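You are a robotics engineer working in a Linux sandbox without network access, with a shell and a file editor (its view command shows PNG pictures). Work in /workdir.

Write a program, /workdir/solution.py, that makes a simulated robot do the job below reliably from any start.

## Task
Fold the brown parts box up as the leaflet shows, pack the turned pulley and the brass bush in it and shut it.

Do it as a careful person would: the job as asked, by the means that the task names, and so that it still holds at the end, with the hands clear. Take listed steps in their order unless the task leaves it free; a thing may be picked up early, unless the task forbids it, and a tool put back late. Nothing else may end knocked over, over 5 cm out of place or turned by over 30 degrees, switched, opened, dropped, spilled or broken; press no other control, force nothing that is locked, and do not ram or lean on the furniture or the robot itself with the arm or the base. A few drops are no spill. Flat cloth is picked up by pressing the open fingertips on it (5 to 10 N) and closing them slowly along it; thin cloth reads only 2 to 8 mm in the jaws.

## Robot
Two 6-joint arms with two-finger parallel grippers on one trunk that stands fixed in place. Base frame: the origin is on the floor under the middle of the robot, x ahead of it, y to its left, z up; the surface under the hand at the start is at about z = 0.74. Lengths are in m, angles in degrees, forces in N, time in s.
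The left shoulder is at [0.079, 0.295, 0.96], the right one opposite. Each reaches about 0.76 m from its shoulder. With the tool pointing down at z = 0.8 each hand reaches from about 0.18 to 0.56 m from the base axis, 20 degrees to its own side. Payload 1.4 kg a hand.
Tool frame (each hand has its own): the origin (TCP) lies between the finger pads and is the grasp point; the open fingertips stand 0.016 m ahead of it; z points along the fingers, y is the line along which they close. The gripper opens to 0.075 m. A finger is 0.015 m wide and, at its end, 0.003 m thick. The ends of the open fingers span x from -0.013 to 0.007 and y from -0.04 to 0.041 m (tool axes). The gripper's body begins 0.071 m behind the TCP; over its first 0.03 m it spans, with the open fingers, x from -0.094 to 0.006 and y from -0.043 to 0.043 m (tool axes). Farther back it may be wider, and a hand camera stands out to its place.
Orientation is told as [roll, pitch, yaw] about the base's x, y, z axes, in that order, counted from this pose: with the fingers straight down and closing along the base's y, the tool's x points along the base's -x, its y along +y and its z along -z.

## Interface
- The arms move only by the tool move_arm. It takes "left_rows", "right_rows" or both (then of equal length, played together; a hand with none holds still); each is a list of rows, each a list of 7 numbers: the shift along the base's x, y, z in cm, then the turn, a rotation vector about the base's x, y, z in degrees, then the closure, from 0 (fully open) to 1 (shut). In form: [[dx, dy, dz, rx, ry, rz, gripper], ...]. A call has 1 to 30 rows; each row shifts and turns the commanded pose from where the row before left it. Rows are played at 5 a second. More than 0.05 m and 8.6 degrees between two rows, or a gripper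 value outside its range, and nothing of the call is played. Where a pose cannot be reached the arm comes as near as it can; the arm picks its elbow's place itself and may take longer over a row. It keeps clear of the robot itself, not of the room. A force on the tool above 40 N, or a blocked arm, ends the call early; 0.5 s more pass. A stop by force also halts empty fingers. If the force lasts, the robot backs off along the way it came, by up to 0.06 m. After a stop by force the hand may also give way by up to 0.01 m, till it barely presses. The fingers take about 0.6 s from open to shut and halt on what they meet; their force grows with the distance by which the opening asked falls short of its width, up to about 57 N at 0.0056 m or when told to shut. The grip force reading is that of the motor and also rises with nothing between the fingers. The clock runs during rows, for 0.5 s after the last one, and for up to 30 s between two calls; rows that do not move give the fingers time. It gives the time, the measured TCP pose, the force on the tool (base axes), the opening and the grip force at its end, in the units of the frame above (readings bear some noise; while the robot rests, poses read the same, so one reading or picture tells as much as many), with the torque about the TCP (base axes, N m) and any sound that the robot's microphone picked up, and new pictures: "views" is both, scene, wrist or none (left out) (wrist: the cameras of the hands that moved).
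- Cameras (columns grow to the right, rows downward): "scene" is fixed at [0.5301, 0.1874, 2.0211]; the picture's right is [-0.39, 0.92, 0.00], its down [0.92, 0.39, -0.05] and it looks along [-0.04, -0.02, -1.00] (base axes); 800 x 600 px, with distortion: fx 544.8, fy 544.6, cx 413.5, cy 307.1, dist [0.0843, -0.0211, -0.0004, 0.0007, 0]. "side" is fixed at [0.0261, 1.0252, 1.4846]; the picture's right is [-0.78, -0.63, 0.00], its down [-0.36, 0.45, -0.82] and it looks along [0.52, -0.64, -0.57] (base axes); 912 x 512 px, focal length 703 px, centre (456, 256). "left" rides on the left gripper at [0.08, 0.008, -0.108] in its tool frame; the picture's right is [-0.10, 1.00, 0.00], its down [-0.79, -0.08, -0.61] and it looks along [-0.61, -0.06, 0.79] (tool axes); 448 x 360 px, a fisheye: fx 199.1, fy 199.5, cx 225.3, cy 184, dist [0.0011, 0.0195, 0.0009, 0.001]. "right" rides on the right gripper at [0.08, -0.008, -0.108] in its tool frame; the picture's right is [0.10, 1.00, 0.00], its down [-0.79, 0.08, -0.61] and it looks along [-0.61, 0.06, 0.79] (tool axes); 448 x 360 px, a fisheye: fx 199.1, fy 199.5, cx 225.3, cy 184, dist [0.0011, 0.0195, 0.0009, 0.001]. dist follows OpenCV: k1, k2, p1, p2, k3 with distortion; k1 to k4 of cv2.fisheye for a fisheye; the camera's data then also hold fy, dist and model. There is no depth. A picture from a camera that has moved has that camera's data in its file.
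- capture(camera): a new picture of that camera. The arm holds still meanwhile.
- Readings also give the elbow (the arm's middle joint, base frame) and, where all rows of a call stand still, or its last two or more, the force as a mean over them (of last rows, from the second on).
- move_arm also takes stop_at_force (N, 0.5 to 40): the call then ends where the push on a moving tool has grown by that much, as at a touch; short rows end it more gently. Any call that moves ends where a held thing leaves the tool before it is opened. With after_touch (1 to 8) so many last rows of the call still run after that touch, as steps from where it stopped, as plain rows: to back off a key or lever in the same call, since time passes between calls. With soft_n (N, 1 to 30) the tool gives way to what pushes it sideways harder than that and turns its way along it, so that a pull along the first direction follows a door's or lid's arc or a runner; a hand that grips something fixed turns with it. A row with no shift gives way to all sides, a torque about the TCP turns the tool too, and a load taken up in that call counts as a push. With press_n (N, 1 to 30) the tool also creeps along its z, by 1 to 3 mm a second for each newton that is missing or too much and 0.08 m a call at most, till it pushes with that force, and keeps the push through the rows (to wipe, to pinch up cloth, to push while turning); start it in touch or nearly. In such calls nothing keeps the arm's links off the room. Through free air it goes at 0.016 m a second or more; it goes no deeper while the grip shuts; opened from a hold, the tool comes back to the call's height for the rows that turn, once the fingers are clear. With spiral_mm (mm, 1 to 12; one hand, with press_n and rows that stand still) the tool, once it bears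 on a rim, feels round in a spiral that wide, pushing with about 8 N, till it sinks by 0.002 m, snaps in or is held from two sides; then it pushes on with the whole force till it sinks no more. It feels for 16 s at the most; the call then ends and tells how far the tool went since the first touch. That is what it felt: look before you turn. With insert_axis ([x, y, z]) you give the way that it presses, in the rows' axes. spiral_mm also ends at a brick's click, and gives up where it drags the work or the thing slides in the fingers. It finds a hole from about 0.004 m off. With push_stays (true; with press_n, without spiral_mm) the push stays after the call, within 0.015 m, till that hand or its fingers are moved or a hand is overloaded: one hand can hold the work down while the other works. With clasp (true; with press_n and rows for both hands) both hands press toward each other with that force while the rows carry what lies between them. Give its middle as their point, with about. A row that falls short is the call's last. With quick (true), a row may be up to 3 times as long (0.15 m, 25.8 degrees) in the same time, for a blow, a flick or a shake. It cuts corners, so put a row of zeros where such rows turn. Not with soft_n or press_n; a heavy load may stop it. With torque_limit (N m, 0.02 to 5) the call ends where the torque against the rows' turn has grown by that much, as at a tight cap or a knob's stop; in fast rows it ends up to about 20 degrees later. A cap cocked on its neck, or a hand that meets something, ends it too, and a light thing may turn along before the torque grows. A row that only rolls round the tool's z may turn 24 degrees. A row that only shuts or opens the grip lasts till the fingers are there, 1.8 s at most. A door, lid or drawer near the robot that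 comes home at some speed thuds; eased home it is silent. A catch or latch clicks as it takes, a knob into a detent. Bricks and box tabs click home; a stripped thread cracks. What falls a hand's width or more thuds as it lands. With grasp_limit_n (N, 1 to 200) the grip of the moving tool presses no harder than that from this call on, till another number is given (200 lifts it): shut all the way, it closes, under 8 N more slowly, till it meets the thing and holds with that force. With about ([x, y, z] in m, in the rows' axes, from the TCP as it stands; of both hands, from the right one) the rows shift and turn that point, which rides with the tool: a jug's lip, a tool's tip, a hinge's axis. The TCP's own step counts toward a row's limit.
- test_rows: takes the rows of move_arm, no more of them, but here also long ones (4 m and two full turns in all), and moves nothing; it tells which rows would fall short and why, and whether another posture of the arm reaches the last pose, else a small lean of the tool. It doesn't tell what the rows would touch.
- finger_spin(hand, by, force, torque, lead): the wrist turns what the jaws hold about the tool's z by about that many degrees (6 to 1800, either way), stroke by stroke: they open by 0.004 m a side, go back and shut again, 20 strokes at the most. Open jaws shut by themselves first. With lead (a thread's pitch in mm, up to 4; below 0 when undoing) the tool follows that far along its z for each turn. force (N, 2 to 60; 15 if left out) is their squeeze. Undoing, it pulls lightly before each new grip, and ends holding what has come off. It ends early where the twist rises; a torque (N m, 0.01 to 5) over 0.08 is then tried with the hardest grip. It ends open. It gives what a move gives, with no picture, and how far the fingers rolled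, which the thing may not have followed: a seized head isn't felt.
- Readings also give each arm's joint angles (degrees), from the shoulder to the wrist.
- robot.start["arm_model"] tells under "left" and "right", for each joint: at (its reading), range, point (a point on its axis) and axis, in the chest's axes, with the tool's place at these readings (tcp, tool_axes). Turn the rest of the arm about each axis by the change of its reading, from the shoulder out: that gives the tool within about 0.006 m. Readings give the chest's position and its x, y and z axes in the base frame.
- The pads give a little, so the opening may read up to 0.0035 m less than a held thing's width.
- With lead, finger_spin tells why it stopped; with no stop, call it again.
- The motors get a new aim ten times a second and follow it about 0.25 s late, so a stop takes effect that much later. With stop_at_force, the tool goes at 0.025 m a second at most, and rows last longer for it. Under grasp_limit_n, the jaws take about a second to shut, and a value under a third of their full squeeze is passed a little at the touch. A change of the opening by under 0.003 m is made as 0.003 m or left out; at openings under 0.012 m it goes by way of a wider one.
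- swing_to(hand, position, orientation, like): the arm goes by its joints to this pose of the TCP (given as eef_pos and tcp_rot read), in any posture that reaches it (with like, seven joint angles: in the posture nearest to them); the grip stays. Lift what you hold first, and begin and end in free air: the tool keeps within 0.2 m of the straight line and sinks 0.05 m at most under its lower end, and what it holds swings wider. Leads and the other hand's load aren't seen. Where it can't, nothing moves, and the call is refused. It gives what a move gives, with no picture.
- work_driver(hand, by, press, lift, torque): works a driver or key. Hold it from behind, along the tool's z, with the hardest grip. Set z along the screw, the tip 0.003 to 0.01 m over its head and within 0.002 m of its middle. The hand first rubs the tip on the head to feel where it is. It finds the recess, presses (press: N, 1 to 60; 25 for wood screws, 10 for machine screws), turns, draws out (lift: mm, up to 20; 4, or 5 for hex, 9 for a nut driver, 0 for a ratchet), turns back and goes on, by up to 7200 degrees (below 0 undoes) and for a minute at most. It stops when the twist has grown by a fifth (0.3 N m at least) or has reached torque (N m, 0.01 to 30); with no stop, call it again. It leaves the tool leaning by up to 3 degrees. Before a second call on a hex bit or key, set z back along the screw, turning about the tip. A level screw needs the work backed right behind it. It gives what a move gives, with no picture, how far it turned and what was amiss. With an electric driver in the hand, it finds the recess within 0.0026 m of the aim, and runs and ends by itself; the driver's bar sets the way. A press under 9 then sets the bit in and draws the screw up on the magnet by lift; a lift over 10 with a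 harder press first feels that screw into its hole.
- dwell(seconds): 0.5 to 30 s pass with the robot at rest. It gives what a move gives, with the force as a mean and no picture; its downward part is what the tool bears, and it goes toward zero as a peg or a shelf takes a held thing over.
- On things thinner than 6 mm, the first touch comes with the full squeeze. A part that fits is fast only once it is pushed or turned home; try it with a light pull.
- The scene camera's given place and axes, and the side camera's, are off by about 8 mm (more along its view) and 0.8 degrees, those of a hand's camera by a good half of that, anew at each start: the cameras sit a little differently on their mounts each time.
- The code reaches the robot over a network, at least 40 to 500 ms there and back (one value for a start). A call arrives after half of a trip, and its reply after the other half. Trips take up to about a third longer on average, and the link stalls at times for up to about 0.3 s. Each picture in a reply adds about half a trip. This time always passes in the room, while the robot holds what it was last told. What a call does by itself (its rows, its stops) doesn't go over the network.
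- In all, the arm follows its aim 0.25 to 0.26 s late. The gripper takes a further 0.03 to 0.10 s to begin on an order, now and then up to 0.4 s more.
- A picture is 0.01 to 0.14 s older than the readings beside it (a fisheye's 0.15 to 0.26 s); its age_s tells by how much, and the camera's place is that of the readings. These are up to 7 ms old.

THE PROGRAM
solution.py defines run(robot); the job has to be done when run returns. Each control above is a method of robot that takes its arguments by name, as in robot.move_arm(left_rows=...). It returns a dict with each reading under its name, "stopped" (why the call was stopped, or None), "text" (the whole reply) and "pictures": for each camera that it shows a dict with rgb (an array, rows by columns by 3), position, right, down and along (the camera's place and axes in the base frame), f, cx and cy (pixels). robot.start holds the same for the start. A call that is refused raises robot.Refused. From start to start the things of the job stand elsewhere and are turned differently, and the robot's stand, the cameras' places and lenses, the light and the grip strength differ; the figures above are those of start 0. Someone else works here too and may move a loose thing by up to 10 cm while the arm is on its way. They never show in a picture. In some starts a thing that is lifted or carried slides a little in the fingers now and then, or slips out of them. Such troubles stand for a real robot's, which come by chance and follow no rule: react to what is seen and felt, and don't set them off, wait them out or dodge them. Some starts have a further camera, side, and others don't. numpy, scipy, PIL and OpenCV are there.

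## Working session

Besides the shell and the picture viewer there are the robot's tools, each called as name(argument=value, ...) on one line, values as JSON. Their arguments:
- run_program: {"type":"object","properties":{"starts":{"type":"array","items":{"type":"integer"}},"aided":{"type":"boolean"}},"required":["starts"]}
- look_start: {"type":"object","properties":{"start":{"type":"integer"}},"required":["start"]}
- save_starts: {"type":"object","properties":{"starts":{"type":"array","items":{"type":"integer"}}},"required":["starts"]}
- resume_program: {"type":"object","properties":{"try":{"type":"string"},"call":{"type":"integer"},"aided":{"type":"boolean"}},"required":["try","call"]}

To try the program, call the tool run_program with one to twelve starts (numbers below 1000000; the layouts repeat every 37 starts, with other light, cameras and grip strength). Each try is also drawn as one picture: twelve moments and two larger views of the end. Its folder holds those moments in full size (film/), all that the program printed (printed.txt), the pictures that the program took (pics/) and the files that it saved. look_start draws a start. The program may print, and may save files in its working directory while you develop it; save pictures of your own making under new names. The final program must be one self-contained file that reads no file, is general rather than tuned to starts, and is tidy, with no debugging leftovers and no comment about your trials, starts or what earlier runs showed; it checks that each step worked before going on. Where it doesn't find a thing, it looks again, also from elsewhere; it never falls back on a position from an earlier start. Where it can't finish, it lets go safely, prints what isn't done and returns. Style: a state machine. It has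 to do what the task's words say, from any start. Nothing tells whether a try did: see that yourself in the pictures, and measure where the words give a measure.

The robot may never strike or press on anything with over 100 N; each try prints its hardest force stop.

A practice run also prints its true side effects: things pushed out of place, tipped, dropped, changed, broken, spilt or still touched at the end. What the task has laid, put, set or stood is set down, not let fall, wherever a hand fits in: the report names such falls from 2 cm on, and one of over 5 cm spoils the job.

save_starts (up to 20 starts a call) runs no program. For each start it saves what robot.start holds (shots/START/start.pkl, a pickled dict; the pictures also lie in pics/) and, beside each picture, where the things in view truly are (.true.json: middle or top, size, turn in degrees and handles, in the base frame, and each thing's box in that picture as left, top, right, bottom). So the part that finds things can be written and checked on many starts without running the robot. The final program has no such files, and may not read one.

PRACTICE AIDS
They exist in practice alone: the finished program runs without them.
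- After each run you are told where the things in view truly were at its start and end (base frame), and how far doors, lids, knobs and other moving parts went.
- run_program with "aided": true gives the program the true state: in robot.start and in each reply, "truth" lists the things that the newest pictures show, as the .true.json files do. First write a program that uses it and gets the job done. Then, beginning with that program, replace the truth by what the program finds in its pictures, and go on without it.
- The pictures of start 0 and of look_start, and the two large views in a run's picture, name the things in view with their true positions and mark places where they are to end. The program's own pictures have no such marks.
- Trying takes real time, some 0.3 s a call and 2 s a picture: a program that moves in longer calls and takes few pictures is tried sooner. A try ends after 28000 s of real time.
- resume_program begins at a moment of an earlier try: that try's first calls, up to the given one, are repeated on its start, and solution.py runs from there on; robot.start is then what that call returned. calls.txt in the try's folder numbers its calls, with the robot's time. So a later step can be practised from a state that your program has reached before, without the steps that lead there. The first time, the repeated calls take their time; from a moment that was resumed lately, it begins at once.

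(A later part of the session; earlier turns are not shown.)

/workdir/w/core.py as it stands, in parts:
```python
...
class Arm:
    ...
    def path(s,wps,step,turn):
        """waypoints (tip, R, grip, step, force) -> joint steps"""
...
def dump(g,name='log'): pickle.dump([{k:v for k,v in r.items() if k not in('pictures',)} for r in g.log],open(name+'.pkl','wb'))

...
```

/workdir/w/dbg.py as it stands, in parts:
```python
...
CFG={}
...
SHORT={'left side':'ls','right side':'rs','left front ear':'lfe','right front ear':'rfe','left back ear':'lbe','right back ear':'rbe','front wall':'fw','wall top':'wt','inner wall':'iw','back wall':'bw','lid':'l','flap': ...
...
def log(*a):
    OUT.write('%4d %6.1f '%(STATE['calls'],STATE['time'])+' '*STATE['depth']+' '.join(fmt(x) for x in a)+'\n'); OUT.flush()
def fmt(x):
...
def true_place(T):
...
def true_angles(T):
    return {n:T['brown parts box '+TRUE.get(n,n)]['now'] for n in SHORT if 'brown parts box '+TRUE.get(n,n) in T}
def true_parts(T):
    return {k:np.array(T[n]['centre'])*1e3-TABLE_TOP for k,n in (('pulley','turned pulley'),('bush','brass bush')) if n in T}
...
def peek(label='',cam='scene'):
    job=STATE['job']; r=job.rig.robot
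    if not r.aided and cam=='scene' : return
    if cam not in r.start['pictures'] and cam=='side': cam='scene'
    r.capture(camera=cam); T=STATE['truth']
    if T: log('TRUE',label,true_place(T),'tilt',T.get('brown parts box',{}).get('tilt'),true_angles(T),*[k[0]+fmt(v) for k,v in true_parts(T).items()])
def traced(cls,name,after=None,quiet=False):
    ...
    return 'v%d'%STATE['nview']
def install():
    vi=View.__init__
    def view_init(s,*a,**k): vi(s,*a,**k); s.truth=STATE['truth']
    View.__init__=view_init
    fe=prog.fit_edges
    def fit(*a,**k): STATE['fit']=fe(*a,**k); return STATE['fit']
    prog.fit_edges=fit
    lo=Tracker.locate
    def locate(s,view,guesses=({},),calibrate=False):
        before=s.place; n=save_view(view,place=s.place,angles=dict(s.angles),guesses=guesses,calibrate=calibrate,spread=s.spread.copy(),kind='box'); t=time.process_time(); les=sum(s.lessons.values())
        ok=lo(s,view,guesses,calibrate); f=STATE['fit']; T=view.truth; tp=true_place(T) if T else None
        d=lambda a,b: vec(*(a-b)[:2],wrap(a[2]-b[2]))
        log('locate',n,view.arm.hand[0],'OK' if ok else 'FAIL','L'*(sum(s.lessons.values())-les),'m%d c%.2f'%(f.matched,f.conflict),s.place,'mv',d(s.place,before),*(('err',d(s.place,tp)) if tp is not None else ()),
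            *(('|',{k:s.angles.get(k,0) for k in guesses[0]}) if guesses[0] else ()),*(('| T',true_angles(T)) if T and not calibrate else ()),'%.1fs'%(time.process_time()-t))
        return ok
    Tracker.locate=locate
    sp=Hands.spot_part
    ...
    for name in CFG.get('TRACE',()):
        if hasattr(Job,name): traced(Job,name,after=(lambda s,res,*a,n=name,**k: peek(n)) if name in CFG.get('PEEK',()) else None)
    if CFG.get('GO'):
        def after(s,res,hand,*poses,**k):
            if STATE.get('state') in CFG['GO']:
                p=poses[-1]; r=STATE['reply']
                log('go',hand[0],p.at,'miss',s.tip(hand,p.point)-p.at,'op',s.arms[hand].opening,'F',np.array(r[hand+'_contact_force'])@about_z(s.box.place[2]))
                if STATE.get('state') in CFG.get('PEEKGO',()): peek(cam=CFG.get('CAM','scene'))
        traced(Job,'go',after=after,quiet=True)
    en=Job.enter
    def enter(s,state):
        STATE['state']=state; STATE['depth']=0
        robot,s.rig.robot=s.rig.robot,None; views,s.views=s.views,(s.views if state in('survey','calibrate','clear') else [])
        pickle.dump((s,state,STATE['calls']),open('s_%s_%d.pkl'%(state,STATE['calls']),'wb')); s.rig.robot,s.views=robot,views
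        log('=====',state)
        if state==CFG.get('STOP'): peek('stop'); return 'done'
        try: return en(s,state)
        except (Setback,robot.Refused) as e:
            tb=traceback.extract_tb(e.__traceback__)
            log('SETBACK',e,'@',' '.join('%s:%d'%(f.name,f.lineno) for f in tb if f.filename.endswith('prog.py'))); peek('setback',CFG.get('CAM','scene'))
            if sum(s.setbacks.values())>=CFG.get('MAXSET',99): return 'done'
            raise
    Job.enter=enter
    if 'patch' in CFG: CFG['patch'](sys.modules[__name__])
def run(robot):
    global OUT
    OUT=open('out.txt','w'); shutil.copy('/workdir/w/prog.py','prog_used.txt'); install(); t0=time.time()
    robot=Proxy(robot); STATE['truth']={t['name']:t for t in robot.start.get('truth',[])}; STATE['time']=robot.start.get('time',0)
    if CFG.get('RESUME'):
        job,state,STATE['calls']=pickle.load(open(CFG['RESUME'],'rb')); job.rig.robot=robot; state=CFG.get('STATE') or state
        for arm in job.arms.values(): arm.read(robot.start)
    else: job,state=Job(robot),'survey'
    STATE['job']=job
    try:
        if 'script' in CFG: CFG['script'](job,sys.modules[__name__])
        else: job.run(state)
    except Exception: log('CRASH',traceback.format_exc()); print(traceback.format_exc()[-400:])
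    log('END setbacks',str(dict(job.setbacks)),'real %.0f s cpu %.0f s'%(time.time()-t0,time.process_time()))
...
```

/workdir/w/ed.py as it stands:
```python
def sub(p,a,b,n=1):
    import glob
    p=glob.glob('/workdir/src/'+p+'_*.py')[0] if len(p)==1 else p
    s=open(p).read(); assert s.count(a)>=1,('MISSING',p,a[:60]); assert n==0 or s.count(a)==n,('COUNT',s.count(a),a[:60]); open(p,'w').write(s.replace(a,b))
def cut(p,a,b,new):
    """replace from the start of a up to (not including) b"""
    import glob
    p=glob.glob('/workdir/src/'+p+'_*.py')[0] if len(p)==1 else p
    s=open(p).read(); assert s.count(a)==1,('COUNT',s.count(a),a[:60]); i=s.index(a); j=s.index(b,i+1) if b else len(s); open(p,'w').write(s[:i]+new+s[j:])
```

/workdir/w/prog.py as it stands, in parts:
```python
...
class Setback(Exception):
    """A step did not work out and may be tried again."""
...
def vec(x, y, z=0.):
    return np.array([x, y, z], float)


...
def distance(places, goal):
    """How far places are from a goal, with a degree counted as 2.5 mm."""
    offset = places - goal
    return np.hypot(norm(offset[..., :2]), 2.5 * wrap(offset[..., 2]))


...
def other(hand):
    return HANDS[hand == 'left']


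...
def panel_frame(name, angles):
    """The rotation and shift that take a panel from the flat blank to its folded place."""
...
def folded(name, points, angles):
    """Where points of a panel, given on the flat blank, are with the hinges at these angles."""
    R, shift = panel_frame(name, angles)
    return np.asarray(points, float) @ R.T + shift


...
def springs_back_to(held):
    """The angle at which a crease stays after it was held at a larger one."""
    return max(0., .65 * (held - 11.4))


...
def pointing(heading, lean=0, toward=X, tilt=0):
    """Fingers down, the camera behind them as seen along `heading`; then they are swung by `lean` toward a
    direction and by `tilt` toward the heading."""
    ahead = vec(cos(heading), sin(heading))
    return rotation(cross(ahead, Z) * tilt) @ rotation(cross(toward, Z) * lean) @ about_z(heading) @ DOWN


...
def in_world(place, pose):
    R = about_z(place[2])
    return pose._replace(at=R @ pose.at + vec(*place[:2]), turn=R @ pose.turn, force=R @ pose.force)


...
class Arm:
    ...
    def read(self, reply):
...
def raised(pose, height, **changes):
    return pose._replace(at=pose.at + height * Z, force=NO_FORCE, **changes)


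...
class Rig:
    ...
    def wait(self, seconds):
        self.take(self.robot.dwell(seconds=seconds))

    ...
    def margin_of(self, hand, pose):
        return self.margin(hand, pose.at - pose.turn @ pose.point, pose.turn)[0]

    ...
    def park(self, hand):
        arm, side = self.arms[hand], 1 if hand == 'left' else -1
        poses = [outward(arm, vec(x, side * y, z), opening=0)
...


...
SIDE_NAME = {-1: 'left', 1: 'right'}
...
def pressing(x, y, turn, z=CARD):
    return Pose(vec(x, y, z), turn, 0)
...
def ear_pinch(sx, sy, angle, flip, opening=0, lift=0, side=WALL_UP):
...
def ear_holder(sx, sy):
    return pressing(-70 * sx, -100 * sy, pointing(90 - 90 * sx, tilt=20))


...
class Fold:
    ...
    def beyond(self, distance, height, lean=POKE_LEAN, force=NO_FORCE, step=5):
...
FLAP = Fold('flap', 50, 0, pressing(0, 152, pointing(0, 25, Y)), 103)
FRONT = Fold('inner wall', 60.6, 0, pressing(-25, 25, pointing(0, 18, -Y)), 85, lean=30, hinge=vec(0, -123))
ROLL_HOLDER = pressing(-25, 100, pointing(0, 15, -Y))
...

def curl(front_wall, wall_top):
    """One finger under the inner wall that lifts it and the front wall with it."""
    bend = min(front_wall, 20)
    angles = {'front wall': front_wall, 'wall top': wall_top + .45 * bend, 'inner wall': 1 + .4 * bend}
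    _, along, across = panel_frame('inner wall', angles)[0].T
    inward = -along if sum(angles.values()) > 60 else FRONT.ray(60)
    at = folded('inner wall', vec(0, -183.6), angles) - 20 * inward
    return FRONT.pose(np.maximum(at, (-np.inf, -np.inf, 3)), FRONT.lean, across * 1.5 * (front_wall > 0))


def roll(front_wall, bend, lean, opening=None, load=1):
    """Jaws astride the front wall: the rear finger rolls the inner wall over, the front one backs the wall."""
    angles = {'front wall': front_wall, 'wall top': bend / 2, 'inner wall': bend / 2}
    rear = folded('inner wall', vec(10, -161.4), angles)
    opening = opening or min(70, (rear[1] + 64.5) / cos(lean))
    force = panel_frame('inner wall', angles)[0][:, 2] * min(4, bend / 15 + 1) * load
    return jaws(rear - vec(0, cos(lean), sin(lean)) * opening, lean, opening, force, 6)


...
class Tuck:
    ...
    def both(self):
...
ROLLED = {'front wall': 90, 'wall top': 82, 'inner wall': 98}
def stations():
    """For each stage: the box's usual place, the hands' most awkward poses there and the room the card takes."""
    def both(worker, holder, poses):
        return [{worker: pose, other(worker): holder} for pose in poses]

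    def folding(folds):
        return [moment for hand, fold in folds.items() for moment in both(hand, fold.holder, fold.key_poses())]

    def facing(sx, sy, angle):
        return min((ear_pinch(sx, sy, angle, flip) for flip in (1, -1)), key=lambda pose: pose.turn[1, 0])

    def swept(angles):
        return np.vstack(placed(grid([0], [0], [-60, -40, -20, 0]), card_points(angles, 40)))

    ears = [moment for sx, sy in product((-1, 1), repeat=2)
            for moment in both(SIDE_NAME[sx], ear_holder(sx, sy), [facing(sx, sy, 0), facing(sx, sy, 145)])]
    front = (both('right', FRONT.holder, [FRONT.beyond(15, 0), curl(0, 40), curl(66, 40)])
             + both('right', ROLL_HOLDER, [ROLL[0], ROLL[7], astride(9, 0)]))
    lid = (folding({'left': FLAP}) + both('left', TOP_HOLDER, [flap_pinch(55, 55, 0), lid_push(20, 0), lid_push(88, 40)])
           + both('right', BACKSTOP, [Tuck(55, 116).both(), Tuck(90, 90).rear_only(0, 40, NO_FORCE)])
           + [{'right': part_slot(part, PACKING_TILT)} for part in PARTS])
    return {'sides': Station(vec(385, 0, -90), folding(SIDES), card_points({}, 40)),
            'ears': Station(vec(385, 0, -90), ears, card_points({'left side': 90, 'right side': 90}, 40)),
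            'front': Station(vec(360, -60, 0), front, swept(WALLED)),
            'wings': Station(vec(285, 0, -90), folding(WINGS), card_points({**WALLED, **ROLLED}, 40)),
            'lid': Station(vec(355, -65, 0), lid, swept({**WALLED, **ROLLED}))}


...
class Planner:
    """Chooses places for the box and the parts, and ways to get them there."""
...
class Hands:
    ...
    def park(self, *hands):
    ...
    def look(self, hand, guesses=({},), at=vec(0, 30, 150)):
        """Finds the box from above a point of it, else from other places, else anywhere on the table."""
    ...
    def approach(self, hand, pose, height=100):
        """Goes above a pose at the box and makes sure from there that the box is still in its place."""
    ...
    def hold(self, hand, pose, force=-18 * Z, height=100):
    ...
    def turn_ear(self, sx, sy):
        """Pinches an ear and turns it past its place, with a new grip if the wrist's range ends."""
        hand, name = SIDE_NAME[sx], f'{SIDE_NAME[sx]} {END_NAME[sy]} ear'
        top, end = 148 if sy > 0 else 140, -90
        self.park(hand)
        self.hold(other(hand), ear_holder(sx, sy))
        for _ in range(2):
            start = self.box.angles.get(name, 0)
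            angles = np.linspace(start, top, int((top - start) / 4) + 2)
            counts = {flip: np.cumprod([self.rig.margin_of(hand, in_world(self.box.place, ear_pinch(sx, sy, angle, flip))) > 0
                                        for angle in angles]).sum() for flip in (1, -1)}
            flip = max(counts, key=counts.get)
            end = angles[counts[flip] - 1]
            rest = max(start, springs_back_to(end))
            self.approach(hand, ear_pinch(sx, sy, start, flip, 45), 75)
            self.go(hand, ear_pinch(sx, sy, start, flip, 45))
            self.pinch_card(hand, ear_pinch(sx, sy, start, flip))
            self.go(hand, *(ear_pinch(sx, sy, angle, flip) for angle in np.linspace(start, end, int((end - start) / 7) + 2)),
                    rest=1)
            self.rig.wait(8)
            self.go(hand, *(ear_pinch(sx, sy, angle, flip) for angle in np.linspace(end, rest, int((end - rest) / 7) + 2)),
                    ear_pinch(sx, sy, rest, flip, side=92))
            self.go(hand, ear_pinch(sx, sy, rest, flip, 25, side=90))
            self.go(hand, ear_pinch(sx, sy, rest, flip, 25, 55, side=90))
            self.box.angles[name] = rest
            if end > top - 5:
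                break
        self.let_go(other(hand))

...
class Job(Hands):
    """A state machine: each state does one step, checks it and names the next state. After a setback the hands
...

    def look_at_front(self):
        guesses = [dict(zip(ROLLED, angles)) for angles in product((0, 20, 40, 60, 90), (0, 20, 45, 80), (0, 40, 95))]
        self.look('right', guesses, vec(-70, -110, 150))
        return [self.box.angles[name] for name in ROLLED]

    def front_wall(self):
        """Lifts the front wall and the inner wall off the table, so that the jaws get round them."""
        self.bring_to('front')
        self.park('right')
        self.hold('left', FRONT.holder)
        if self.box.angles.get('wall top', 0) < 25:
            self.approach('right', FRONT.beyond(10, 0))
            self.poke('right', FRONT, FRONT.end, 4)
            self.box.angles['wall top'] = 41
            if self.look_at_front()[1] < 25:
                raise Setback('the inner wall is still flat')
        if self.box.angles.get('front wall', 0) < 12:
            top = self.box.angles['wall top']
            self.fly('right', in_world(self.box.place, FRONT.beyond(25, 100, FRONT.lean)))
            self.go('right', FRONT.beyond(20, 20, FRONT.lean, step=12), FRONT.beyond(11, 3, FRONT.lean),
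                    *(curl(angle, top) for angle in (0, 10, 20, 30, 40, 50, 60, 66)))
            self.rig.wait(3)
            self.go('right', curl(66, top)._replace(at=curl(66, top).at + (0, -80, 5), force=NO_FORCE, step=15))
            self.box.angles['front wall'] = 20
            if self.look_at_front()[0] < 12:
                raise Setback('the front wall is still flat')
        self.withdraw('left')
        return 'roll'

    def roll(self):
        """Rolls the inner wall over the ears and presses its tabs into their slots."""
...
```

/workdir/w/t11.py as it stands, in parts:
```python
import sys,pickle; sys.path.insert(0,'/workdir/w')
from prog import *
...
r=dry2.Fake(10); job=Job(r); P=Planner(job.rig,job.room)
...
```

```bash
cd /workdir && head -2 runs/063_start10/calls.txt; grep -E "^(135|136) " runs/063_start10/calls.txt; tail -1 runs/063_start10/calls.txt; ls runs/063_start10 | grep -v "^v" ; python - <<'EOF'
import sys; sys.path.insert(0,'/workdir/w')
from ed import *
cut('g',"    def facing(sx, sy, angle):","    def swept(","")
cut('g',"    ears = [moment for sx, sy","    front = (both(",'''    grips = {-1: ((1, -20), (1, 0), (1, 70), (-1, 35), (-1, 140)), 1: ((1, -20), (1, 25), (1, 148))}
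    ears = [moment for sx, sy in product((-1, 1), repeat=2) for moment in both(
        SIDE_NAME[sx], ear_holder(sx, sy), [ear_pinch(sx, sy, angle, sx * flip) for flip, angle in grips[sy]])]
''')
sub('f',"pressing(-70 * sx, -100 * sy, pointing(90 - 90 * sx, tilt=20))","pressing(-60 * sx, -140 * sy, pointing(90 - 90 * sx, tilt=20))")
cut('h',"        top, end = 148 if sy > 0 else 140, -90","            self.approach(hand, ear_pinch(sx, sy, start, flip, 45), 75)",'''        top, end = 148 if sy > 0 else 140, 0
        self.park(hand)
        self.hold(other(hand), ear_holder(sx, sy))
        while end < top - 5:
            start = self.box.angles.get(name, 0)
            angles = np.linspace(start, top, int((top - start) / 4) + 2)
            counts = {flip: np.cumprod([self.rig.margin_of(hand, in_world(self.box.place, ear_pinch(sx, sy, angle, flip))) > -4
                                        for angle in angles]).sum() for flip in (1, -1)}
            flip = max(counts, key=counts.get)
            end = angles[max(counts[flip] - 1, 0)]
            rest = springs_back_to(end)
            if rest < start + 10:
                raise Setback(f'the {hand} hand cannot turn the {name}')
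''')
sub('h',"""            if end > top - 5:
                break
""","")
EOF
./build; python w/t11.py ears | cut -c1-150
```

```text
1 2.6 s move_arm
2 4.2 s move_arm
135 302.7 s capture
136 305.8 s move_arm
280 659.5 s capture
calls.txt
film
film.png
out.txt
pics
printed.txt
prog_used.txt
s_ears_135.pkl
s_front_wall_228.pkl
s_front_wall_268.pkl
s_sides_89.pkl
solution.py
ears [[385.   0. -90.]] [385.   0. -90.] [3.]
   l [-106  -94   37] m37 q[ 37  27 116  35  88  17] | r [ 60 140   3] m32 q[ 25  65  55  51  72 -64] gap 103
   l [-93 -96  37] m32 q[ 37  27 116  35  88  37] | r [ 60 140   3] m32 q[ 25  65  55  51  72 -64] gap 87
   l [-57 -71  38] m29 q[ 36  27 117  35  88 106] | r [ 60 140   3] m32 q[ 25  65  55  51  72 -64] gap 89
   l [-71 -89  38] m20 q[ 51  24 121  33  89 -94] | r [ 60 140   3] m32 q[ 25  65  55  51  72 -64] gap 118
   l [-68 -29  38] m113 q[38 41 93 45 88 -2] | r [ 60 140   3] m32 q[ 25  65  55  51  72 -64] gap 39
   l [-106   94   37] m41 q[21 59 60 61 88 41] | r [  60 -140    3] m9 q[ 50  22 136   6  77 -39] gap 112
   l [-77  93  38] m19 q[27 66 45 68 88  2] | r [  60 -140    3] m9 q[ 50  22 136   6  77 -39] gap 130
   l [-73  26  38] m17 q[  38   38   98   43   88 -110] | r [  60 -140    3] m9 q[ 50  22 136   6  77 -39] gap 46
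   r [106 -94  37] m37 q[ 37  27 116  35  88  17] | l [-60 140   3] m32 q[ 25  65  55  51  72 -64] gap 103
   r [ 93 -96  37] m32 q[ 37  27 116  35  88  37] | l [-60 140   3] m32 q[ 25  65  55  51  72 -64] gap 87
   r [ 57 -71  38] m29 q[ 36  27 117  35  88 106] | l [-60 140   3] m32 q[ 25  65  55  51  72 -64] gap 89
   r [ 71 -89  38] m20 q[ 51  24 121  33  89 -94] | l [-60 140   3] m32 q[ 25  65  55  51  72 -64] gap 118
   r [ 68 -29  38] m113 q[38 41 93 45 88 -2] | l [-60 140   3] m32 q[ 25  65  55  51  72 -64] gap 39
   r [106  94  37] m41 q[21 59 60 61 88 41] | l [ -60 -140    3] m9 q[ 50  22 136   6  77 -39] gap 112
   r [77 93 38] m19 q[27 66 45 68 88  2] | l [ -60 -140    3] m9 q[ 50  22 136   6  77 -39] gap 130
   r [73 26 38] m17 q[  38   38   98   43   88 -110] | l [ -60 -140    3] m9 q[ 50  22 136   6  77 -39] gap 46
```

```bash
cd /workdir && python - <<'EOF'
import sys; sys.path.insert(0,'/workdir/w')
from ed import *
sub('f',"pressing(-60 * sx, -140 * sy, pointing(90 - 90 * sx, tilt=20))","pressing(-55 * sx, 12 - 124 * sy, pointing(90 - 90 * sx, tilt=20))")
EOF
./build; python w/t11.py ears | cut -c1-150 | head -9 | awk '{print $NF}' | xargs
cat > w/cfg.py <<'EOF'
TRACE='carry_box poke fold_over turn_ear find pick set_down back_off raise_back_wall tuck'.split()
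PEEK='poke turn_ear'.split()
GO=('front_wall','roll')
PEEKGO=GO
CAM='side'
MAXSET=0
RESUME='/workdir/runs/063_start10/s_ears_135.pkl'
EOF
python - <<'EOF'
import sys; sys.path.insert(0,'/workdir/w')
from ed import *
sub('/workdir/w/dbg.py',"for arm in job.arms.values(): arm.read(robot.start)","""if 'left_tcp_rot' in robot.start:
            for arm in job.arms.values(): arm.read(robot.start)
        if job.planner: job.planner=Planner(job.rig,job.room)""")
sub('/workdir/w/dbg.py',"if cam not in r.start['pictures'] and cam=='side': cam='scene'","if cam=='side' and CFG.get('NOSIDE'): cam='scene'")
EOF
```

```text
[0.] 98 82 83 113 32 91 102 24
```

resume_program(try="063_start10", call=135, aided=true)

```text
start 10: the program ran to its end; ended at 639 s after 141 calls; force stops 0; side effects: pk box is still touched; pk box left back ear is still touched; picture: runs/064_start10/film.png
truly, at the start (base frame, m): brown parts box middle [0.341, 0.069, 0.741], turned -101.0 degrees; turned pulley middle [0.417, -0.137, 0.748], turned 157.0 degrees; brown parts box inside top [0.343, 0.068, 0.743], turned -101.0 degrees; brass bush middle [0.46, -0.23, 0.749], turned 157.0 degrees; brown parts box right back ear middle [0.405, -0.066, 0.741], turned to 0.0 degrees (shut 90.0, open 0.0); brown parts box right side middle [0.319, -0.05, 0.741], turned to -0.0 degrees (shut 90.0, open 0.0); brown parts box front wall middle [0.252, 0.085, 0.741], turned to -0.0 degrees (shut 90.0, open 0.0); brown parts box left side middle [0.364, 0.187, 0.741], turned to -0.0 degrees (shut 90.0, open 0.0); brown parts box wall top middle [0.22, 0.091, 0.741], turned to -0.0 degrees (shut 90.0, open 0.0); brown parts box left front ear middle [0.277, 0.203, 0.741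], turned to -0.0 degrees (shut 90.0, open 0.0); brown parts box right lid wing middle [0.498, -0.07, 0.741], turned to 0.0 degrees (shut 90.0, open 0.0); brown parts box right front ear middle [0.233, -0.034, 0.741], turned to -0.0 degrees (shut 90.0, open 0.0); brown parts box back wall middle [0.431, 0.052, 0.741], turned to -0.0 degrees (shut 90.0, open 0.0); brown parts box inner wall middle [0.189, 0.097, 0.741], turned to -0.0 degrees (shut 90.0, open 0.0); brown parts box left back ear middle [0.45, 0.171, 0.741], turned to 0.0 degrees (shut 90.0, open 0.0); brown parts box lid middle [0.515, 0.036, 0.741], turned to -0.0 degrees (shut 90.0, open 0.0)
truly, at the end (base frame, m): brown parts box middle [0.353, -0.063, 0.741], turned -2.0 degrees; turned pulley middle [0.41, -0.371, 0.748], turned 41.0 degrees; brown parts box inside top [0.353, -0.061, 0.743], turned -2.0 degrees; brass bush middle [0.53, -0.354, 0.749], turned 139.0 degrees; brown parts box left back ear middle [0.291, 0.001, 0.771], turned to 83.9 degrees (shut 90.0, open 0.0); brown parts box back wall middle [0.356, 0.028, 0.741], turned to 0.1 degrees (shut 90.0, open 0.0); brown parts box left side middle [0.26, -0.06, 0.771], turned to 87.9 degrees (shut 90.0, open 0.0); brown parts box right back ear middle [0.417, -0.005, 0.771], turned to 87.6 degrees (shut 90.0, open 0.0); brown parts box left front ear middle [0.288, -0.123, 0.772], turned to 82.3 degrees (shut 90.0, open 0.0); brown parts box right side middle [0.445, -0.065, 0.771], turned to 89.0 degrees (shut 90.0, open 0.0); brown parts box front wall middle [0.35, -0.153, 0.745], turned to 6.5 degrees (shut 90.0, open 0.0); brown parts box right front ear middle [0.414, -0.126, 0.771], turned to 82.6 degrees (shut 90.0, open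 0.0); brown parts box lid middle [0.358, 0.114, 0.742], turned to -0.0 degrees (shut 90.0, open 0.0); brown parts box inner wall middle [0.349, -0.205, 0.775], turned to -0.1 degrees (shut 90.0, open 0.0); brown parts box wall top middle [0.35, -0.184, 0.751], turned to 43.2 degrees (shut 90.0, open 0.0); brown parts box left lid wing middle [0.25, 0.12, 0.742], turned to 0.4 degrees (shut 90.0, open 0.0)
truly, parts that move: brown parts box right back ear turns from 90 (shut) to 0 (open) degrees: 0 at the start, -44.7 to 148 on the way, 87.6 at the end; brown parts box right side turns from 90 (shut) to 0 (open) degrees: -0 at the start, -0 to 151.2 on the way, 89 at the end; brown parts box front wall turns from 90 (shut) to 0 (open) degrees: -0 at the start, -0.6 to 9.9 on the way, 6.5 at the end; brown parts box left side turns from 90 (shut) to 0 (open) degrees: -0 at the start, -0 to 147.5 on the way, 87.9 at the end; brown parts box wall top turns from 90 (shut) to 0 (open) degrees: -0 at the start, -0 to 77.6 on the way, 43.2 at the end; brown parts box left front ear turns from 90 (shut) to 0 (open) degrees: -0 at the start, -29.7 to 139.4 on the way, 82.3 at the end; brown parts box right lid wing turns from 90 (shut) to 0 (open) degrees: 0 at the start, 0 to 0.5 on the way, 0.4 at the end; brown parts box right front ear turns from 90 (shut) to 0 (open) degrees: -0 at the start, -44.8 to 140 on the way, 82.6 at the end
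The box is folded, packed and shut.
```

```bash
cd /workdir && w/o 1 | grep -v "locate.*OK  m[0-9]* c0.0[0-3] [^|]*| T" | sed 's/ p\[.*//'
```

```text
== runs/064_start10
 135  302.7 ===== ears
 135  302.7 carry_box [385.0 0.0 -90.0]
 145  326.0 turn_ear 1 -1
 171  395.2  TRUE turn_ear [383.0 -2.0 -91.1] tilt 0 ls87 rs90 lfe-14 rfe83 lbe-14 rbe-21
 171  395.2 turn_ear 1 1
 187  442.8  TRUE turn_ear [383.0 -2.0 -91.1] tilt 0 ls87 rs90 lfe-14 rfe83 lbe-14 rbe88
 187  442.8 turn_ear -1 -1
 213  509.6  TRUE turn_ear [383.0 -3.0 -90.9] tilt 0 ls88 rs90 lfe82 rfe83 lbe-14 rbe88
 213  509.6 turn_ear -1 1
 229  557.2  TRUE turn_ear [383.0 -3.0 -91.0] tilt 0 ls88 rs90 lfe82 rfe83 lbe88 rbe88 b[530.0 -354.0 9.0]
 229  557.2 ===== front_wall
 229  557.2 carry_box [360.0 -60.0 0.0]
 233  567.2   go r [91.5 0.0 38.0] miss [-0.6 -3.0 2.4] op 40.0 F [-0.2 -0.1 0.6]
 234  567.2   TRUE  [383.0 -3.0 -91.1] tilt 0 ls88 rs90 lfe82 rfe83 lbe88 rbe88
 235  569.1   go r [91.5 0.0 38.0] miss [-2.0 -0.8 1.3] op 2.2 F [1.0 -0.3 3.3]
 236  569.1   TRUE  [383.0 1.0 -91.0] tilt 0 ls88 rs90 lfe82 rfe83 lbe88 rbe88
 238  575.4   go r [91.5 0.0 38.0] miss [-0.9 -0.6 -1.3] op 25.2 F [1.8 1.1 0.2]
 239  575.4   TRUE  [353.0 -63.0 -1.9] tilt 0 ls88 rs89 lfe82 rfe83 lbe88 rbe88
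 240  577.1   go r [91.5 0.0 98.0] miss [3.0 2.1 -3.0] op 25.2 F [0.9 0.2 -1.2]
 241  577.1   TRUE  [353.0 -63.0 -1.8] tilt 0 ls88 rs89 lfe82 rfe83 lbe88 rbe88
 247  591.1  go l [-25.0 25.0 3.0] miss [-3.2 4.7 -3.7] op 0.0 F [1.0 0.9 22.0]
 248  591.1  TRUE  [353.0 -63.0 -1.8] tilt 0 ls88 rs89 lfe82 rfe83 lbe84 rbe88
 250  593.4 poke right inner wall 85 4
 251  597.1   go r [0.0 -183.6 0.0] miss [-1.1 2.4 0.7] op 38.6 F [-3.0 -8.3 7.0]
 252  597.1   TRUE  [353.0 -63.0 -1.8] tilt 0 ls88 rs89 lfe82 rfe83 lbe84 rbe88
 253  600.4   go r [0.0 -169.8 42.9] miss [0.5 -2.3 -2.8] op 38.6 F [-0.7 -6.6 0.3]
 254  600.4   TRUE  [353.0 -62.0 -1.7] tilt 0 ls88 rs89 lfe82 rfe83 lbe84 rbe88 fw10 wt11 iw10
 255  603.0   go r [0.0 -147.4 60.4] miss [-0.1 -4.6 -3.4] op 38.6 F [-1.4 -6.4 2.8]
 256  603.0   TRUE  [353.0 -62.0 -1.7] tilt 0 ls88 rs89 lfe82 rfe83 lbe84 rbe88 fw5 wt40 iw15
 257  605.1   go r [0.0 -128.8 66.0] miss [0.3 4.4 -6.8] op 38.4 F [-2.0 -4.8 2.4]
 258  605.1   TRUE  [353.0 -62.0 -1.6] tilt 0 ls88 rs89 lfe82 rfe83 lbe84 rbe88 wt75 iw13
 259  606.4   go r [0.0 -128.8 66.0] miss [0.4 4.3 -8.1] op 38.1 F [-1.2 -3.3 1.9]
 260  606.4   TRUE  [353.0 -62.0 -1.6] tilt 0 ls88 rs89 lfe82 rfe83 lbe84 rbe88 wt76 iw12
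 262  614.8   go r [0.0 -208.6 42.3] miss [-1.3 1.0 -0.9] op 38.1 F [1.8 0.1 -0.9]
 263  614.8   TRUE  [353.0 -62.0 -1.6] tilt 0 ls88 rs89 lfe82 rfe83 lbe84 rbe88 wt42
 264  614.8  TRUE poke [353.0 -62.0 -1.6] tilt 0 ls88 rs89 lfe82 rfe83 lbe84 rbe88 wt42
 266  617.5 locate v17 r OK  m124 c0.01 [357.0 -59.1 -0.9] mv [-0.3 -1.0 -0.0] err [4.0 2.9 0.7] | wt42 iw-2 | T ls88 rs89 lfe82 rfe83 lbe84 rbe88 wt42 0.6s
 269  628.6  go r [0.0 -61.2 91.5] miss [0.3 1.2 -1.0] op 38.1 F [-1.9 -0.1 0.5]
 270  628.6  TRUE  [353.0 -62.0 -1.6] tilt 0 ls88 rs89 lfe82 rfe83 lbe84 rbe88 fw6 wt43
 272  634.4  go r [0.0 -141.2 96.5] miss [0.3 0.4 -0.7] op 38.1 F [0.5 0.8 -0.7]
 273  634.4  TRUE  [353.0 -62.0 -1.6] tilt 0 ls88 rs89 lfe82 rfe83 lbe84 rbe88 fw6 wt43
 275  637.9 locate v18 r OK  m122 c0.01 [357.1 -59.2 -0.8] mv [0.0 -0.1 0.1] err [4.1 3.8 0.8] | fw9 wt29 iw11 | T ls88 rs89 lfe82 rfe83 lbe84 rbe88 fw6 wt43 0.5s
 275  637.9 SETBACK the front wall is still flat @ enter:1579 front_wall:1711
 276  637.9 TRUE setback [353.0 -63.0 -1.6] tilt 0 ls88 rs89 lfe82 rfe83 lbe84 rbe88 fw6 wt43
 276  637.9 END setbacks {} real 227 s cpu 19 s
10:17
```

```bash
cd /workdir && python - <<'EOF'
import sys; sys.path.insert(0,'/workdir/w')
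from ed import *
D='/workdir/w/dbg.py'
sub(D,"""        robot,s.rig.robot=s.rig.robot,None; views,s.views=s.views,(s.views if state in('survey','calibrate','clear') else [])
        pickle.dump((s,state,STATE['calls']),open('s_%s_%d.pkl'%(state,STATE['calls']),'wb')); s.rig.robot,s.views=robot,views
""","""        checkpoint(); robot=s.rig.robot
""")
sub(D,"def install():","""def checkpoint():
    s,state=STATE['job'],STATE['state']
    robot,s.rig.robot=s.rig.robot,None; views,s.views=s.views,(s.views if state in('survey','calibrate','clear') else [])
    pickle.dump((s,state,STATE['calls']),open('s_%d.pkl'%(STATE['calls']),'wb')); s.rig.robot,s.views=robot,views
def install():""")
sub(D,"        return ok\n","        if STATE['state'] not in('survey','calibrate','clear'): checkpoint()\n        return ok\n")
sub(D,"        traced(Job,'go',after=after,quiet=True)\n","""        traced(Job,'go',after=after,quiet=True)
        go=Job.go
        def split(s,hand,*poses,**k):
            if CFG.get('SPLIT') and CFG['SPLIT'](STATE['state'],hand,sys._getframe(1).f_code.co_name):
                for p in poses[:-1]: go(s,hand,p,**{a:b for a,b in k.items() if a!='rest'})
                return go(s,hand,poses[-1],**k)
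            return go(s,hand,*poses,**k)
        Job.go=split
""")
sub(D,"if T: log('TRUE',label,true_place(T),'tilt',T.get('brown parts box',{}).get('tilt'),true_angles(T),*[k[0]+fmt(v) for k,v in true_parts(T).items()])",
"""if T:
        now=dict(true_angles(T)); old=STATE.setdefault('shown',{}); new={k:v for k,v in now.items() if abs(v-old.get(k,0))>=1}; old.update(new)
        tp=true_place(T); tilt=T.get('brown parts box',{}).get('tilt'); moved=tp is not None and distance(tp,STATE.get('shownplace',tp+9))>1.4
        if moved: STATE['shownplace']=tp
        log('TRUE',label,tp if moved else '','tilt%d'%tilt if tilt else '',' '.join('%s%.0f'%(SHORT[k],v) for k,v in new.items()),*[k[0]+fmt(v) for k,v in true_parts(T).items() if STATE['state'] in('pack','clear')])""")
sub(D,"*(('| T',true_angles(T)) if T and not calibrate else ()),'%.1fs'%(time.process_time()-t))","*(('| T',{k:true_angles(T).get(k,999) for k in guesses[0]}) if T and guesses[0] else ()))")
sub(D,"    STATE['job']=job\n","    STATE['job']=job; STATE['state']=state\n")
EOF
cat > w/cfg.py <<'EOF'
TRACE='carry_box poke fold_over turn_ear find pick set_down back_off raise_back_wall tuck'.split()
PEEK='poke turn_ear'.split()
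GO=('front_wall','roll')
PEEKGO=GO
SPLIT=lambda state,hand,fn: fn=='front_wall'
CAM='side'
MAXSET=0
RESUME='/workdir/runs/064_start10/s_front_wall_229.pkl'
EOF
```

```text
(no output)
```

resume_program(try="064_start10", call=229, aided=true)

```text
start 10: the program ran to its end; ended at 624 s after 38 calls; force stops 0; side effects: pk box is still touched; picture: runs/065_start10/film.png
truly, at the start (base frame, m): brown parts box middle [0.341, 0.069, 0.741], turned -101.0 degrees; turned pulley middle [0.417, -0.137, 0.748], turned 157.0 degrees; brown parts box inside top [0.343, 0.068, 0.743], turned -101.0 degrees; brass bush middle [0.46, -0.23, 0.749], turned 157.0 degrees; brown parts box right back ear middle [0.405, -0.066, 0.741], turned to 0.0 degrees (shut 90.0, open 0.0); brown parts box right side middle [0.319, -0.05, 0.741], turned to -0.0 degrees (shut 90.0, open 0.0); brown parts box front wall middle [0.252, 0.085, 0.741], turned to -0.0 degrees (shut 90.0, open 0.0); brown parts box left side middle [0.364, 0.187, 0.741], turned to -0.0 degrees (shut 90.0, open 0.0); brown parts box wall top middle [0.22, 0.091, 0.741], turned to -0.0 degrees (shut 90.0, open 0.0); brown parts box left front ear middle [0.277, 0.203, 0.741], turned to -0.0 degrees (shut 90.0, open 0.0); brown parts box right lid wing middle [0.498, -0.07, 0.741], turned to 0.0 degrees (shut 90.0, open 0.0); brown parts box right front ear middle [0.233, -0.034, 0.741], turned to -0.0 degrees (shut 90.0, open 0.0); brown parts box back wall middle [0.431, 0.052, 0.741], turned to -0.0 degrees (shut 90.0, open 0.0); brown parts box inner wall middle [0.189, 0.097, 0.741], turned to -0.0 degrees (shut 90.0, open 0.0); brown parts box left back ear middle [0.45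, 0.171, 0.741], turned to 0.0 degrees (shut 90.0, open 0.0); brown parts box lid middle [0.515, 0.036, 0.741], turned to -0.0 degrees (shut 90.0, open 0.0)
truly, at the end (base frame, m): brown parts box middle [0.353, -0.062, 0.741], turned -2.0 degrees; turned pulley middle [0.41, -0.371, 0.748], turned 41.0 degrees; brown parts box inside top [0.353, -0.06, 0.743], turned -2.0 degrees; brass bush middle [0.53, -0.354, 0.749], turned 139.0 degrees; brown parts box left back ear middle [0.292, 0.002, 0.771], turned to 84.0 degrees (shut 90.0, open 0.0); brown parts box back wall middle [0.356, 0.029, 0.741], turned to 0.1 degrees (shut 90.0, open 0.0); brown parts box left side middle [0.26, -0.058, 0.771], turned to 88.0 degrees (shut 90.0, open 0.0); brown parts box right back ear middle [0.417, -0.004, 0.771], turned to 87.7 degrees (shut 90.0, open 0.0); brown parts box left front ear middle [0.287, -0.121, 0.772], turned to 82.4 degrees (shut 90.0, open 0.0); brown parts box right side middle [0.445, -0.065, 0.771], turned to 89.1 degrees (shut 90.0, open 0.0); brown parts box front wall middle [0.35, -0.152, 0.742], turned to 0.6 degrees (shut 90.0, open 0.0); brown parts box right front ear middle [0.413, -0.126, 0.771], turned to 82.6 degrees (shut 90.0, open 0.0); brown parts box lid middle [0.359, 0.115, 0.742], turned to -0.0 degrees (shut 90.0, open 0.0); brown parts box wall top middle [0.349, -0.184, 0.745], turned to 41.7 degrees (shut 90.0, open 0.0); brown parts box inner wall middle [0.348, -0.207, 0.766], turned to 1.0 degrees (shut 90.0, open 0.0); brown parts box left lid wing middle [0.251, 0.121, 0.742], turned to 0.4 degrees (shut 90.0, open 0.0)
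truly, parts that move: brown parts box right back ear turns from 90 (shut) to 0 (open) degrees: 0 at the start, -20.9 to 148 on the way, 87.7 at the end; brown parts box right side turns from 90 (shut) to 0 (open) degrees: -0 at the start, -0 to 91.6 on the way, 89.1 at the end; brown parts box front wall turns from 90 (shut) to 0 (open) degrees: -0 at the start, -0.6 to 9.9 on the way, 0.6 at the end; brown parts box left side turns from 90 (shut) to 0 (open) degrees: -0 at the start, -0 to 91.4 on the way, 88 at the end; brown parts box wall top turns from 90 (shut) to 0 (open) degrees: -0 at the start, -0 to 76.7 on the way, 41.7 at the end; brown parts box left front ear turns from 90 (shut) to 0 (open) degrees: -0 at the start, -20 to 139.4 on the way, 82.4 at the end; brown parts box right lid wing turns from 90 (shut) to 0 (open) degrees: 0 at the start, 0 to 0.5 on the way, 0.4 at the end; brown parts box right front ear turns from 90 (shut) to 0 (open) degrees: -0 at the start, -20.9 to 140 on the way, 82.6 at the end
The box is folded, packed and shut.
```

```bash
cd /workdir && w/o 1 | tail -32; ls runs/065_start10/pics | tail -30 | xargs
```

```text
 233  572.1   go r [91.5 0.0 38.0] miss [-0.4 -3.0 2.0] op 40.0 F [-0.3 -0.8 0.3]
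 234  572.1   TRUE  [383.0 -3.0 -91.1]  ls88 rs90 lfe82 rfe83 lbe88 rbe88 wt1
 235  574.0   go r [91.5 0.0 38.0] miss [-1.7 -1.1 1.4] op 2.2 F [1.2 0.6 4.4]
 236  574.0   TRUE  [383.0 0.0 -91.1]  
 238  580.7   go r [91.5 0.0 38.0] miss [-1.1 -1.2 -3.1] op 25.2 F [2.7 1.1 0.3]
 239  580.7   TRUE  [353.0 -62.0 -2.0]  
 240  582.5   go r [91.5 0.0 98.0] miss [2.6 1.7 -3.1] op 25.2 F [0.7 0.0 -0.7]
 241  582.5   TRUE    
 243  586.0  locate v2 r OK  m150 c0.00 [356.5 -59.4 -1.1] mv [-3.5 0.6 -1.1] err [3.5 2.6 0.9]
 246  593.0 locate v3 l OK  m170 c0.01 [356.2 -58.9 -1.3] mv [-0.4 0.5 -0.2] err [3.2 3.1 0.7]
 247  596.9  go l [-25.0 25.0 3.0] miss [-3.4 4.5 -3.3] op 0.0 F [1.1 0.2 20.3]
 248  596.9  TRUE    lbe84
 250  599.0 locate v4 r OK  m157 c0.01 [356.8 -57.3 -1.2] mv [0.7 1.6 0.1] err [3.8 4.7 0.9]
 250  599.0 poke right inner wall 85 4
 251  602.7   go r [0.0 -183.6 0.0] miss [-0.7 2.6 0.5] op 38.6 F [-2.3 -9.1 6.2]
 252  602.7   TRUE    
 253  606.0   go r [0.0 -169.8 42.9] miss [0.7 -2.2 -2.7] op 38.6 F [-0.4 -6.2 -0.3]
 254  606.0   TRUE    fw10 wt11 iw10
 255  608.5   go r [0.0 -147.4 60.4] miss [0.3 -5.0 -4.2] op 38.6 F [-1.1 -6.6 2.0]
 256  608.5   TRUE    fw5 wt40 iw15
 257  610.7   go r [0.0 -128.8 66.0] miss [0.7 4.5 -6.3] op 38.4 F [-1.7 -3.9 3.0]
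 258  610.7   TRUE    fw-0 wt75 iw13
 259  612.0   go r [0.0 -128.8 66.0] miss [0.8 4.5 -6.2] op 38.4 F [-1.7 -3.3 2.4]
 260  612.0   TRUE    
 262  620.4   go r [0.0 -208.6 42.3] miss [-1.1 0.6 -1.1] op 38.1 F [1.3 1.7 -0.5]
 263  620.4   TRUE    wt42 iw1
 264  620.4  TRUE poke   
 266  623.1 locate v5 r OK  m125 c0.01 [357.0 -57.8 -1.2] mv [0.1 -0.5 -0.0] err [4.0 4.2 0.8] | fw5 iw38 | T wt42
 266  623.1 SETBACK the inner wall is still flat @ enter:1579 front_wall:1701
 267  623.1 TRUE setback   
 267  623.1 END setbacks {} real 47 s cpu 8 s
10:20
284_side.json 284_side.png 286_side.json 286_side.png 288_right.json 288_right.png 292_left.json 292_left.png 294_side.json 294_side.png 296_right.json 296_right.png 298_side.json 298_side.png 300_side.json 300_side.png 302_side.json 302_side.png 304_side.json 304_side.png 306_side.json 306_side.png 310_side.json 310_side.png 311_scene.json 311_scene.png 313_right.json 313_right.png 314_side.json 314_side.png
```

```bash
cd /workdir && python - <<'EOF'
import sys; sys.path.insert(0,'/workdir/w')
from ed import *
cut('j',"    def look_at_front(self):","    def front_wall(self):",'''    def front_angles(self):
        """The angles of the front wall, and of the inner wall against it."""
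        wall, top, inner = (self.box.angles.get(name, 0) for name in ROLLED)
        return wall, top + inner

    def look_at_front(self):
        guesses = [dict(zip(ROLLED, (wall, min(bend, 45), max(bend - 45, 0))))
                   for wall in range(0, 90, 10) for bend in range(0, 130, 15)]
        self.look('right', guesses + [ROLLED], vec(-70, -110, 150))
        return self.front_angles()

''')
sub('j',"if self.box.angles.get('wall top', 0) < 25:","if self.front_angles()[1] < 25:")
sub('j',"""        if self.box.angles.get('front wall', 0) < 12:
            top = self.box.angles['wall top']
""","""        wall, top = self.front_angles()
        if wall < 12:
""")
EOF
./build; sed -i "s#^RESUME=.*#RESUME='/workdir/runs/065_start10/s_266.pkl'#" w/cfg.py; sed -i "s/'CAM','scene'))\$/'CAM','scene'))/" w/dbg.py
```

```text
(no output)
```

resume_program(try="065_start10", call=266, aided=true)

```text
start 10: the program ran to its end; ended at 666 s after 32 calls; force stops 0; side effects: pk box is still touched; picture: runs/066_start10/film.png
truly, at the start (base frame, m): brown parts box middle [0.341, 0.069, 0.741], turned -101.0 degrees; turned pulley middle [0.417, -0.137, 0.748], turned 157.0 degrees; brown parts box inside top [0.343, 0.068, 0.743], turned -101.0 degrees; brass bush middle [0.46, -0.23, 0.749], turned 157.0 degrees; brown parts box right back ear middle [0.405, -0.066, 0.741], turned to 0.0 degrees (shut 90.0, open 0.0); brown parts box right side middle [0.319, -0.05, 0.741], turned to -0.0 degrees (shut 90.0, open 0.0); brown parts box front wall middle [0.252, 0.085, 0.741], turned to -0.0 degrees (shut 90.0, open 0.0); brown parts box left side middle [0.364, 0.187, 0.741], turned to -0.0 degrees (shut 90.0, open 0.0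); brown parts box wall top middle [0.22, 0.091, 0.741], turned to -0.0 degrees (shut 90.0, open 0.0); brown parts box left front ear middle [0.277, 0.203, 0.741], turned to -0.0 degrees (shut 90.0, open 0.0); brown parts box right lid wing middle [0.498, -0.07, 0.741], turned to 0.0 degrees (shut 90.0, open 0.0); brown parts box right front ear middle [0.233, -0.034, 0.741], turned to -0.0 degrees (shut 90.0, open 0.0); brown parts box back wall middle [0.431, 0.052, 0.741], turned to -0.0 degrees (shut 90.0, open 0.0); brown parts box inner wall middle [0.189, 0.097, 0.741], turned to -0.0 degrees (shut 90.0, open 0.0); brown parts box left back ear middle [0.45, 0.171, 0.741], turned to 0.0 degrees (shut 90.0, open 0.0); brown parts box lid middle [0.515, 0.036, 0.741], turned to -0.0 degrees (shut 90.0, open 0.0)
truly, at the end (base frame, m): brown parts box middle [0.352, -0.06, 0.741], turned -2.0 degrees; turned pulley middle [0.41, -0.371, 0.748], turned 41.0 degrees; brown parts box inside top [0.352, -0.059, 0.743], turned -2.0 degrees; brass bush middle [0.53, -0.354, 0.749], turned 139.0 degrees; brown parts box left back ear middle [0.291, 0.005, 0.772], turned to 81.1 degrees (shut 90.0, open 0.0); brown parts box back wall middle [0.355, 0.03, 0.741], turned to 0.1 degrees (shut 90.0, open 0.0); brown parts box left side middle [0.259, -0.057, 0.771], turned to 87.2 degrees (shut 90.0, open 0.0); brown parts box right back ear middle [0.417, -0.003, 0.771], turned to 87.6 degrees (shut 90.0, open 0.0); brown parts box left front ear middle [0.286, -0.12, 0.772], turned to 82.3 degrees (shut 90.0, open 0.0); brown parts box right side middle [0.444, -0.064, 0.771], turned to 88.6 degrees (shut 90.0, open 0.0); brown parts box front wall middle [0.349,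 -0.151, 0.746], turned to 8.7 degrees (shut 90.0, open 0.0); brown parts box right front ear middle [0.413, -0.124, 0.771], turned to 82.6 degrees (shut 90.0, open 0.0); brown parts box lid middle [0.358, 0.116, 0.742], turned to -0.0 degrees (shut 90.0, open 0.0); brown parts box inner wall middle [0.347, -0.201, 0.778], turned to 0.1 degrees (shut 90.0, open 0.0); brown parts box wall top middle [0.348, -0.181, 0.753], turned to 42.6 degrees (shut 90.0, open 0.0); brown parts box left lid wing middle [0.251, 0.122, 0.742], turned to 0.4 degrees (shut 90.0, open 0.0)
truly, parts that move: brown parts box right back ear turns from 90 (shut) to 0 (open) degrees: 0 at the start, 0 to 87.7 on the way, 87.6 at the end; brown parts box right side turns from 90 (shut) to 0 (open) degrees: -0 at the start, -0 to 89.9 on the way, 88.6 at the end; brown parts box front wall turns from 90 (shut) to 0 (open) degrees: -0 at the start, -0.1 to 28.5 on the way, 8.7 at the end; brown parts box left side turns from 90 (shut) to 0 (open) degrees: -0 at the start, -0 to 88.1 on the way, 87.2 at the end; brown parts box wall top turns from 90 (shut) to 0 (open) degrees: -0 at the start, -0 to 76.7 on the way, 42.6 at the end; brown parts box left front ear turns from 90 (shut) to 0 (open) degrees: -0 at the start, -0 to 82.5 on the way, 82.3 at the end; brown parts box right lid wing turns from 90 (shut) to 0 (open) degrees: 0 at the start, 0 to 0.4 on the way, 0.4 at the end; brown parts box right front ear turns from 90 (shut) to 0 (open) degrees: -0 at the start, -0 to 82.7 on the way, 82.6 at the end
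The box is folded, packed and shut.
```

```bash
cd /workdir && w/o 1 | tail -32; ls runs/066_start10/pics | grep png | xargs
```

```text
== runs/066_start10
 266  623.3 ===== front_wall
 269  633.7 locate v1 l OK  m156 c0.01 [357.9 -57.5 -1.6] mv [1.0 0.3 -0.5] err [5.9 2.5 0.3]
 270  637.8  go l [-25.0 25.0 3.0] miss [-3.3 4.6 -3.5] op 0.0 F [0.3 -0.8 19.2]
 271  637.8  TRUE  [352.0 -60.0 -1.9]  ls87 rs89 lfe82 rfe83 lbe81 rbe88 wt42 iw1
 273  641.8  go r [0.0 -203.6 20.0] miss [-3.9 -1.5 -0.3] op 38.1 F [0.4 -0.1 0.3]
 274  641.8  TRUE    
 275  643.6  go r [0.0 -194.6 3.0] miss [-2.7 -2.0 -0.5] op 38.1 F [0.4 -0.5 0.3]
 276  643.6  TRUE    
 277  645.7  go r [0.0 -159.7 24.0] miss [-1.1 -5.5 -1.3] op 37.8 F [1.7 -3.0 -0.3]
 278  645.7  TRUE    fw4 wt68 iw5
 279  647.4  go r [0.0 -144.0 47.7] miss [0.6 -2.5 -0.6] op 37.8 F [0.5 -2.6 -1.3]
 280  647.4  TRUE    fw24
 281  648.9  go r [0.0 -128.5 63.6] miss [1.7 -2.5 0.3] op 37.8 F [0.9 -2.3 -1.8]
 282  648.9  TRUE    fw27 wt75 iw8
 283  650.2  go r [0.0 -116.7 74.3] miss [1.6 -1.7 0.4] op 38.1 F [0.2 -1.0 -1.1]
 284  650.2  TRUE    fw19 wt66 iw5
 285  651.5  go r [0.0 -103.2 82.7] miss [1.1 -2.1 -0.9] op 38.1 F [0.6 -2.5 -1.8]
 286  651.5  TRUE    fw26 wt67
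 287  652.8  go r [0.0 -88.5 88.8] miss [0.2 -3.1 -1.1] op 38.1 F [0.3 -1.3 -1.7]
 288  652.8  TRUE    fw28 wt75 iw7
 289  654.2  go r [0.0 -72.9 92.1] miss [1.8 0.9 0.8] op 38.1 F [0.0 -1.0 -0.6]
 290  654.2  TRUE    fw9 wt43 iw0
 291  655.6  go r [0.0 -63.4 92.8] miss [0.3 1.9 -0.1] op 38.1 F [-1.6 -0.2 -0.2]
 292  655.6  TRUE    
 294  661.5  go r [0.0 -143.4 97.8] miss [-3.0 0.2 -1.2] op 38.1 F [-0.3 -0.0 -0.7]
 295  661.5  TRUE    
 297  665.0 locate v2 r OK  m128 c0.01 [356.2 -56.8 -1.2] mv [-1.7 0.7 0.5] err [4.2 3.2 0.8] | fw10 wt41 | T fw9 wt43
 297  665.0 SETBACK the front wall is still flat @ enter:1579 front_wall:1717
 298  665.0 TRUE setback   
 298  665.0 END setbacks {} real 34 s cpu 8 s
10:22
315_right.png 318_left.png 320_side.png 323_side.png 325_side.png 327_side.png 329_side.png 331_side.png 333_side.png 335_side.png 337_side.png 340_side.png 342_side.png 345_side.png 347_right.png 348_side.png
```

```bash
cd /workdir && python - <<'EOF'
import sys; sys.path.insert(0,'/workdir/w')
from ed import *
cut('f',"def curl(front_wall, wall_top):","def roll(",'''def curl(front_wall, wall_top, gap=0):
    """Shut fingers under the inner wall that lift it and the front wall with it."""
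    bend, turn = min(front_wall, 20), pointing(0, 32, Y)
    angles = {'front wall': front_wall, 'wall top': wall_top + .45 * bend, 'inner wall': 1 + .4 * bend}
    _, along, across = panel_frame('inner wall', angles)[0].T
    inward = along if sum(angles.values()) > 58 else turn[:, 2]
    at = folded('inner wall', vec(0, -183.6), angles) + 22 * inward - 3 * across - gap * Y
    return Pose(np.maximum(at, (-np.inf, -np.inf, 3)), turn, 0, across * 1.5 * (front_wall > 0 and not gap), 8)


''')
cut('j',"            self.fly('right', in_world(self.box.place, FRONT.beyond(25, 100","            self.box.angles['front wall'] = 20",'''            self.fly('right', in_world(self.box.place, raised(curl(wall, top, 30), 80)))
            self.go('right', curl(wall, top, 30)._replace(step=15), *(curl(angle, top) for angle in np.linspace(wall, 66, 8)))
            self.rig.wait(3)
            self.go('right', curl(66, top, 85)._replace(step=15))
''')
sub('f',"85, lean=30, hinge=vec(0, -123))","85, hinge=vec(0, -123))")
EOF
./build; sed -i "s/^SPLIT.*//" w/cfg.py
```

```text
(no output)
```

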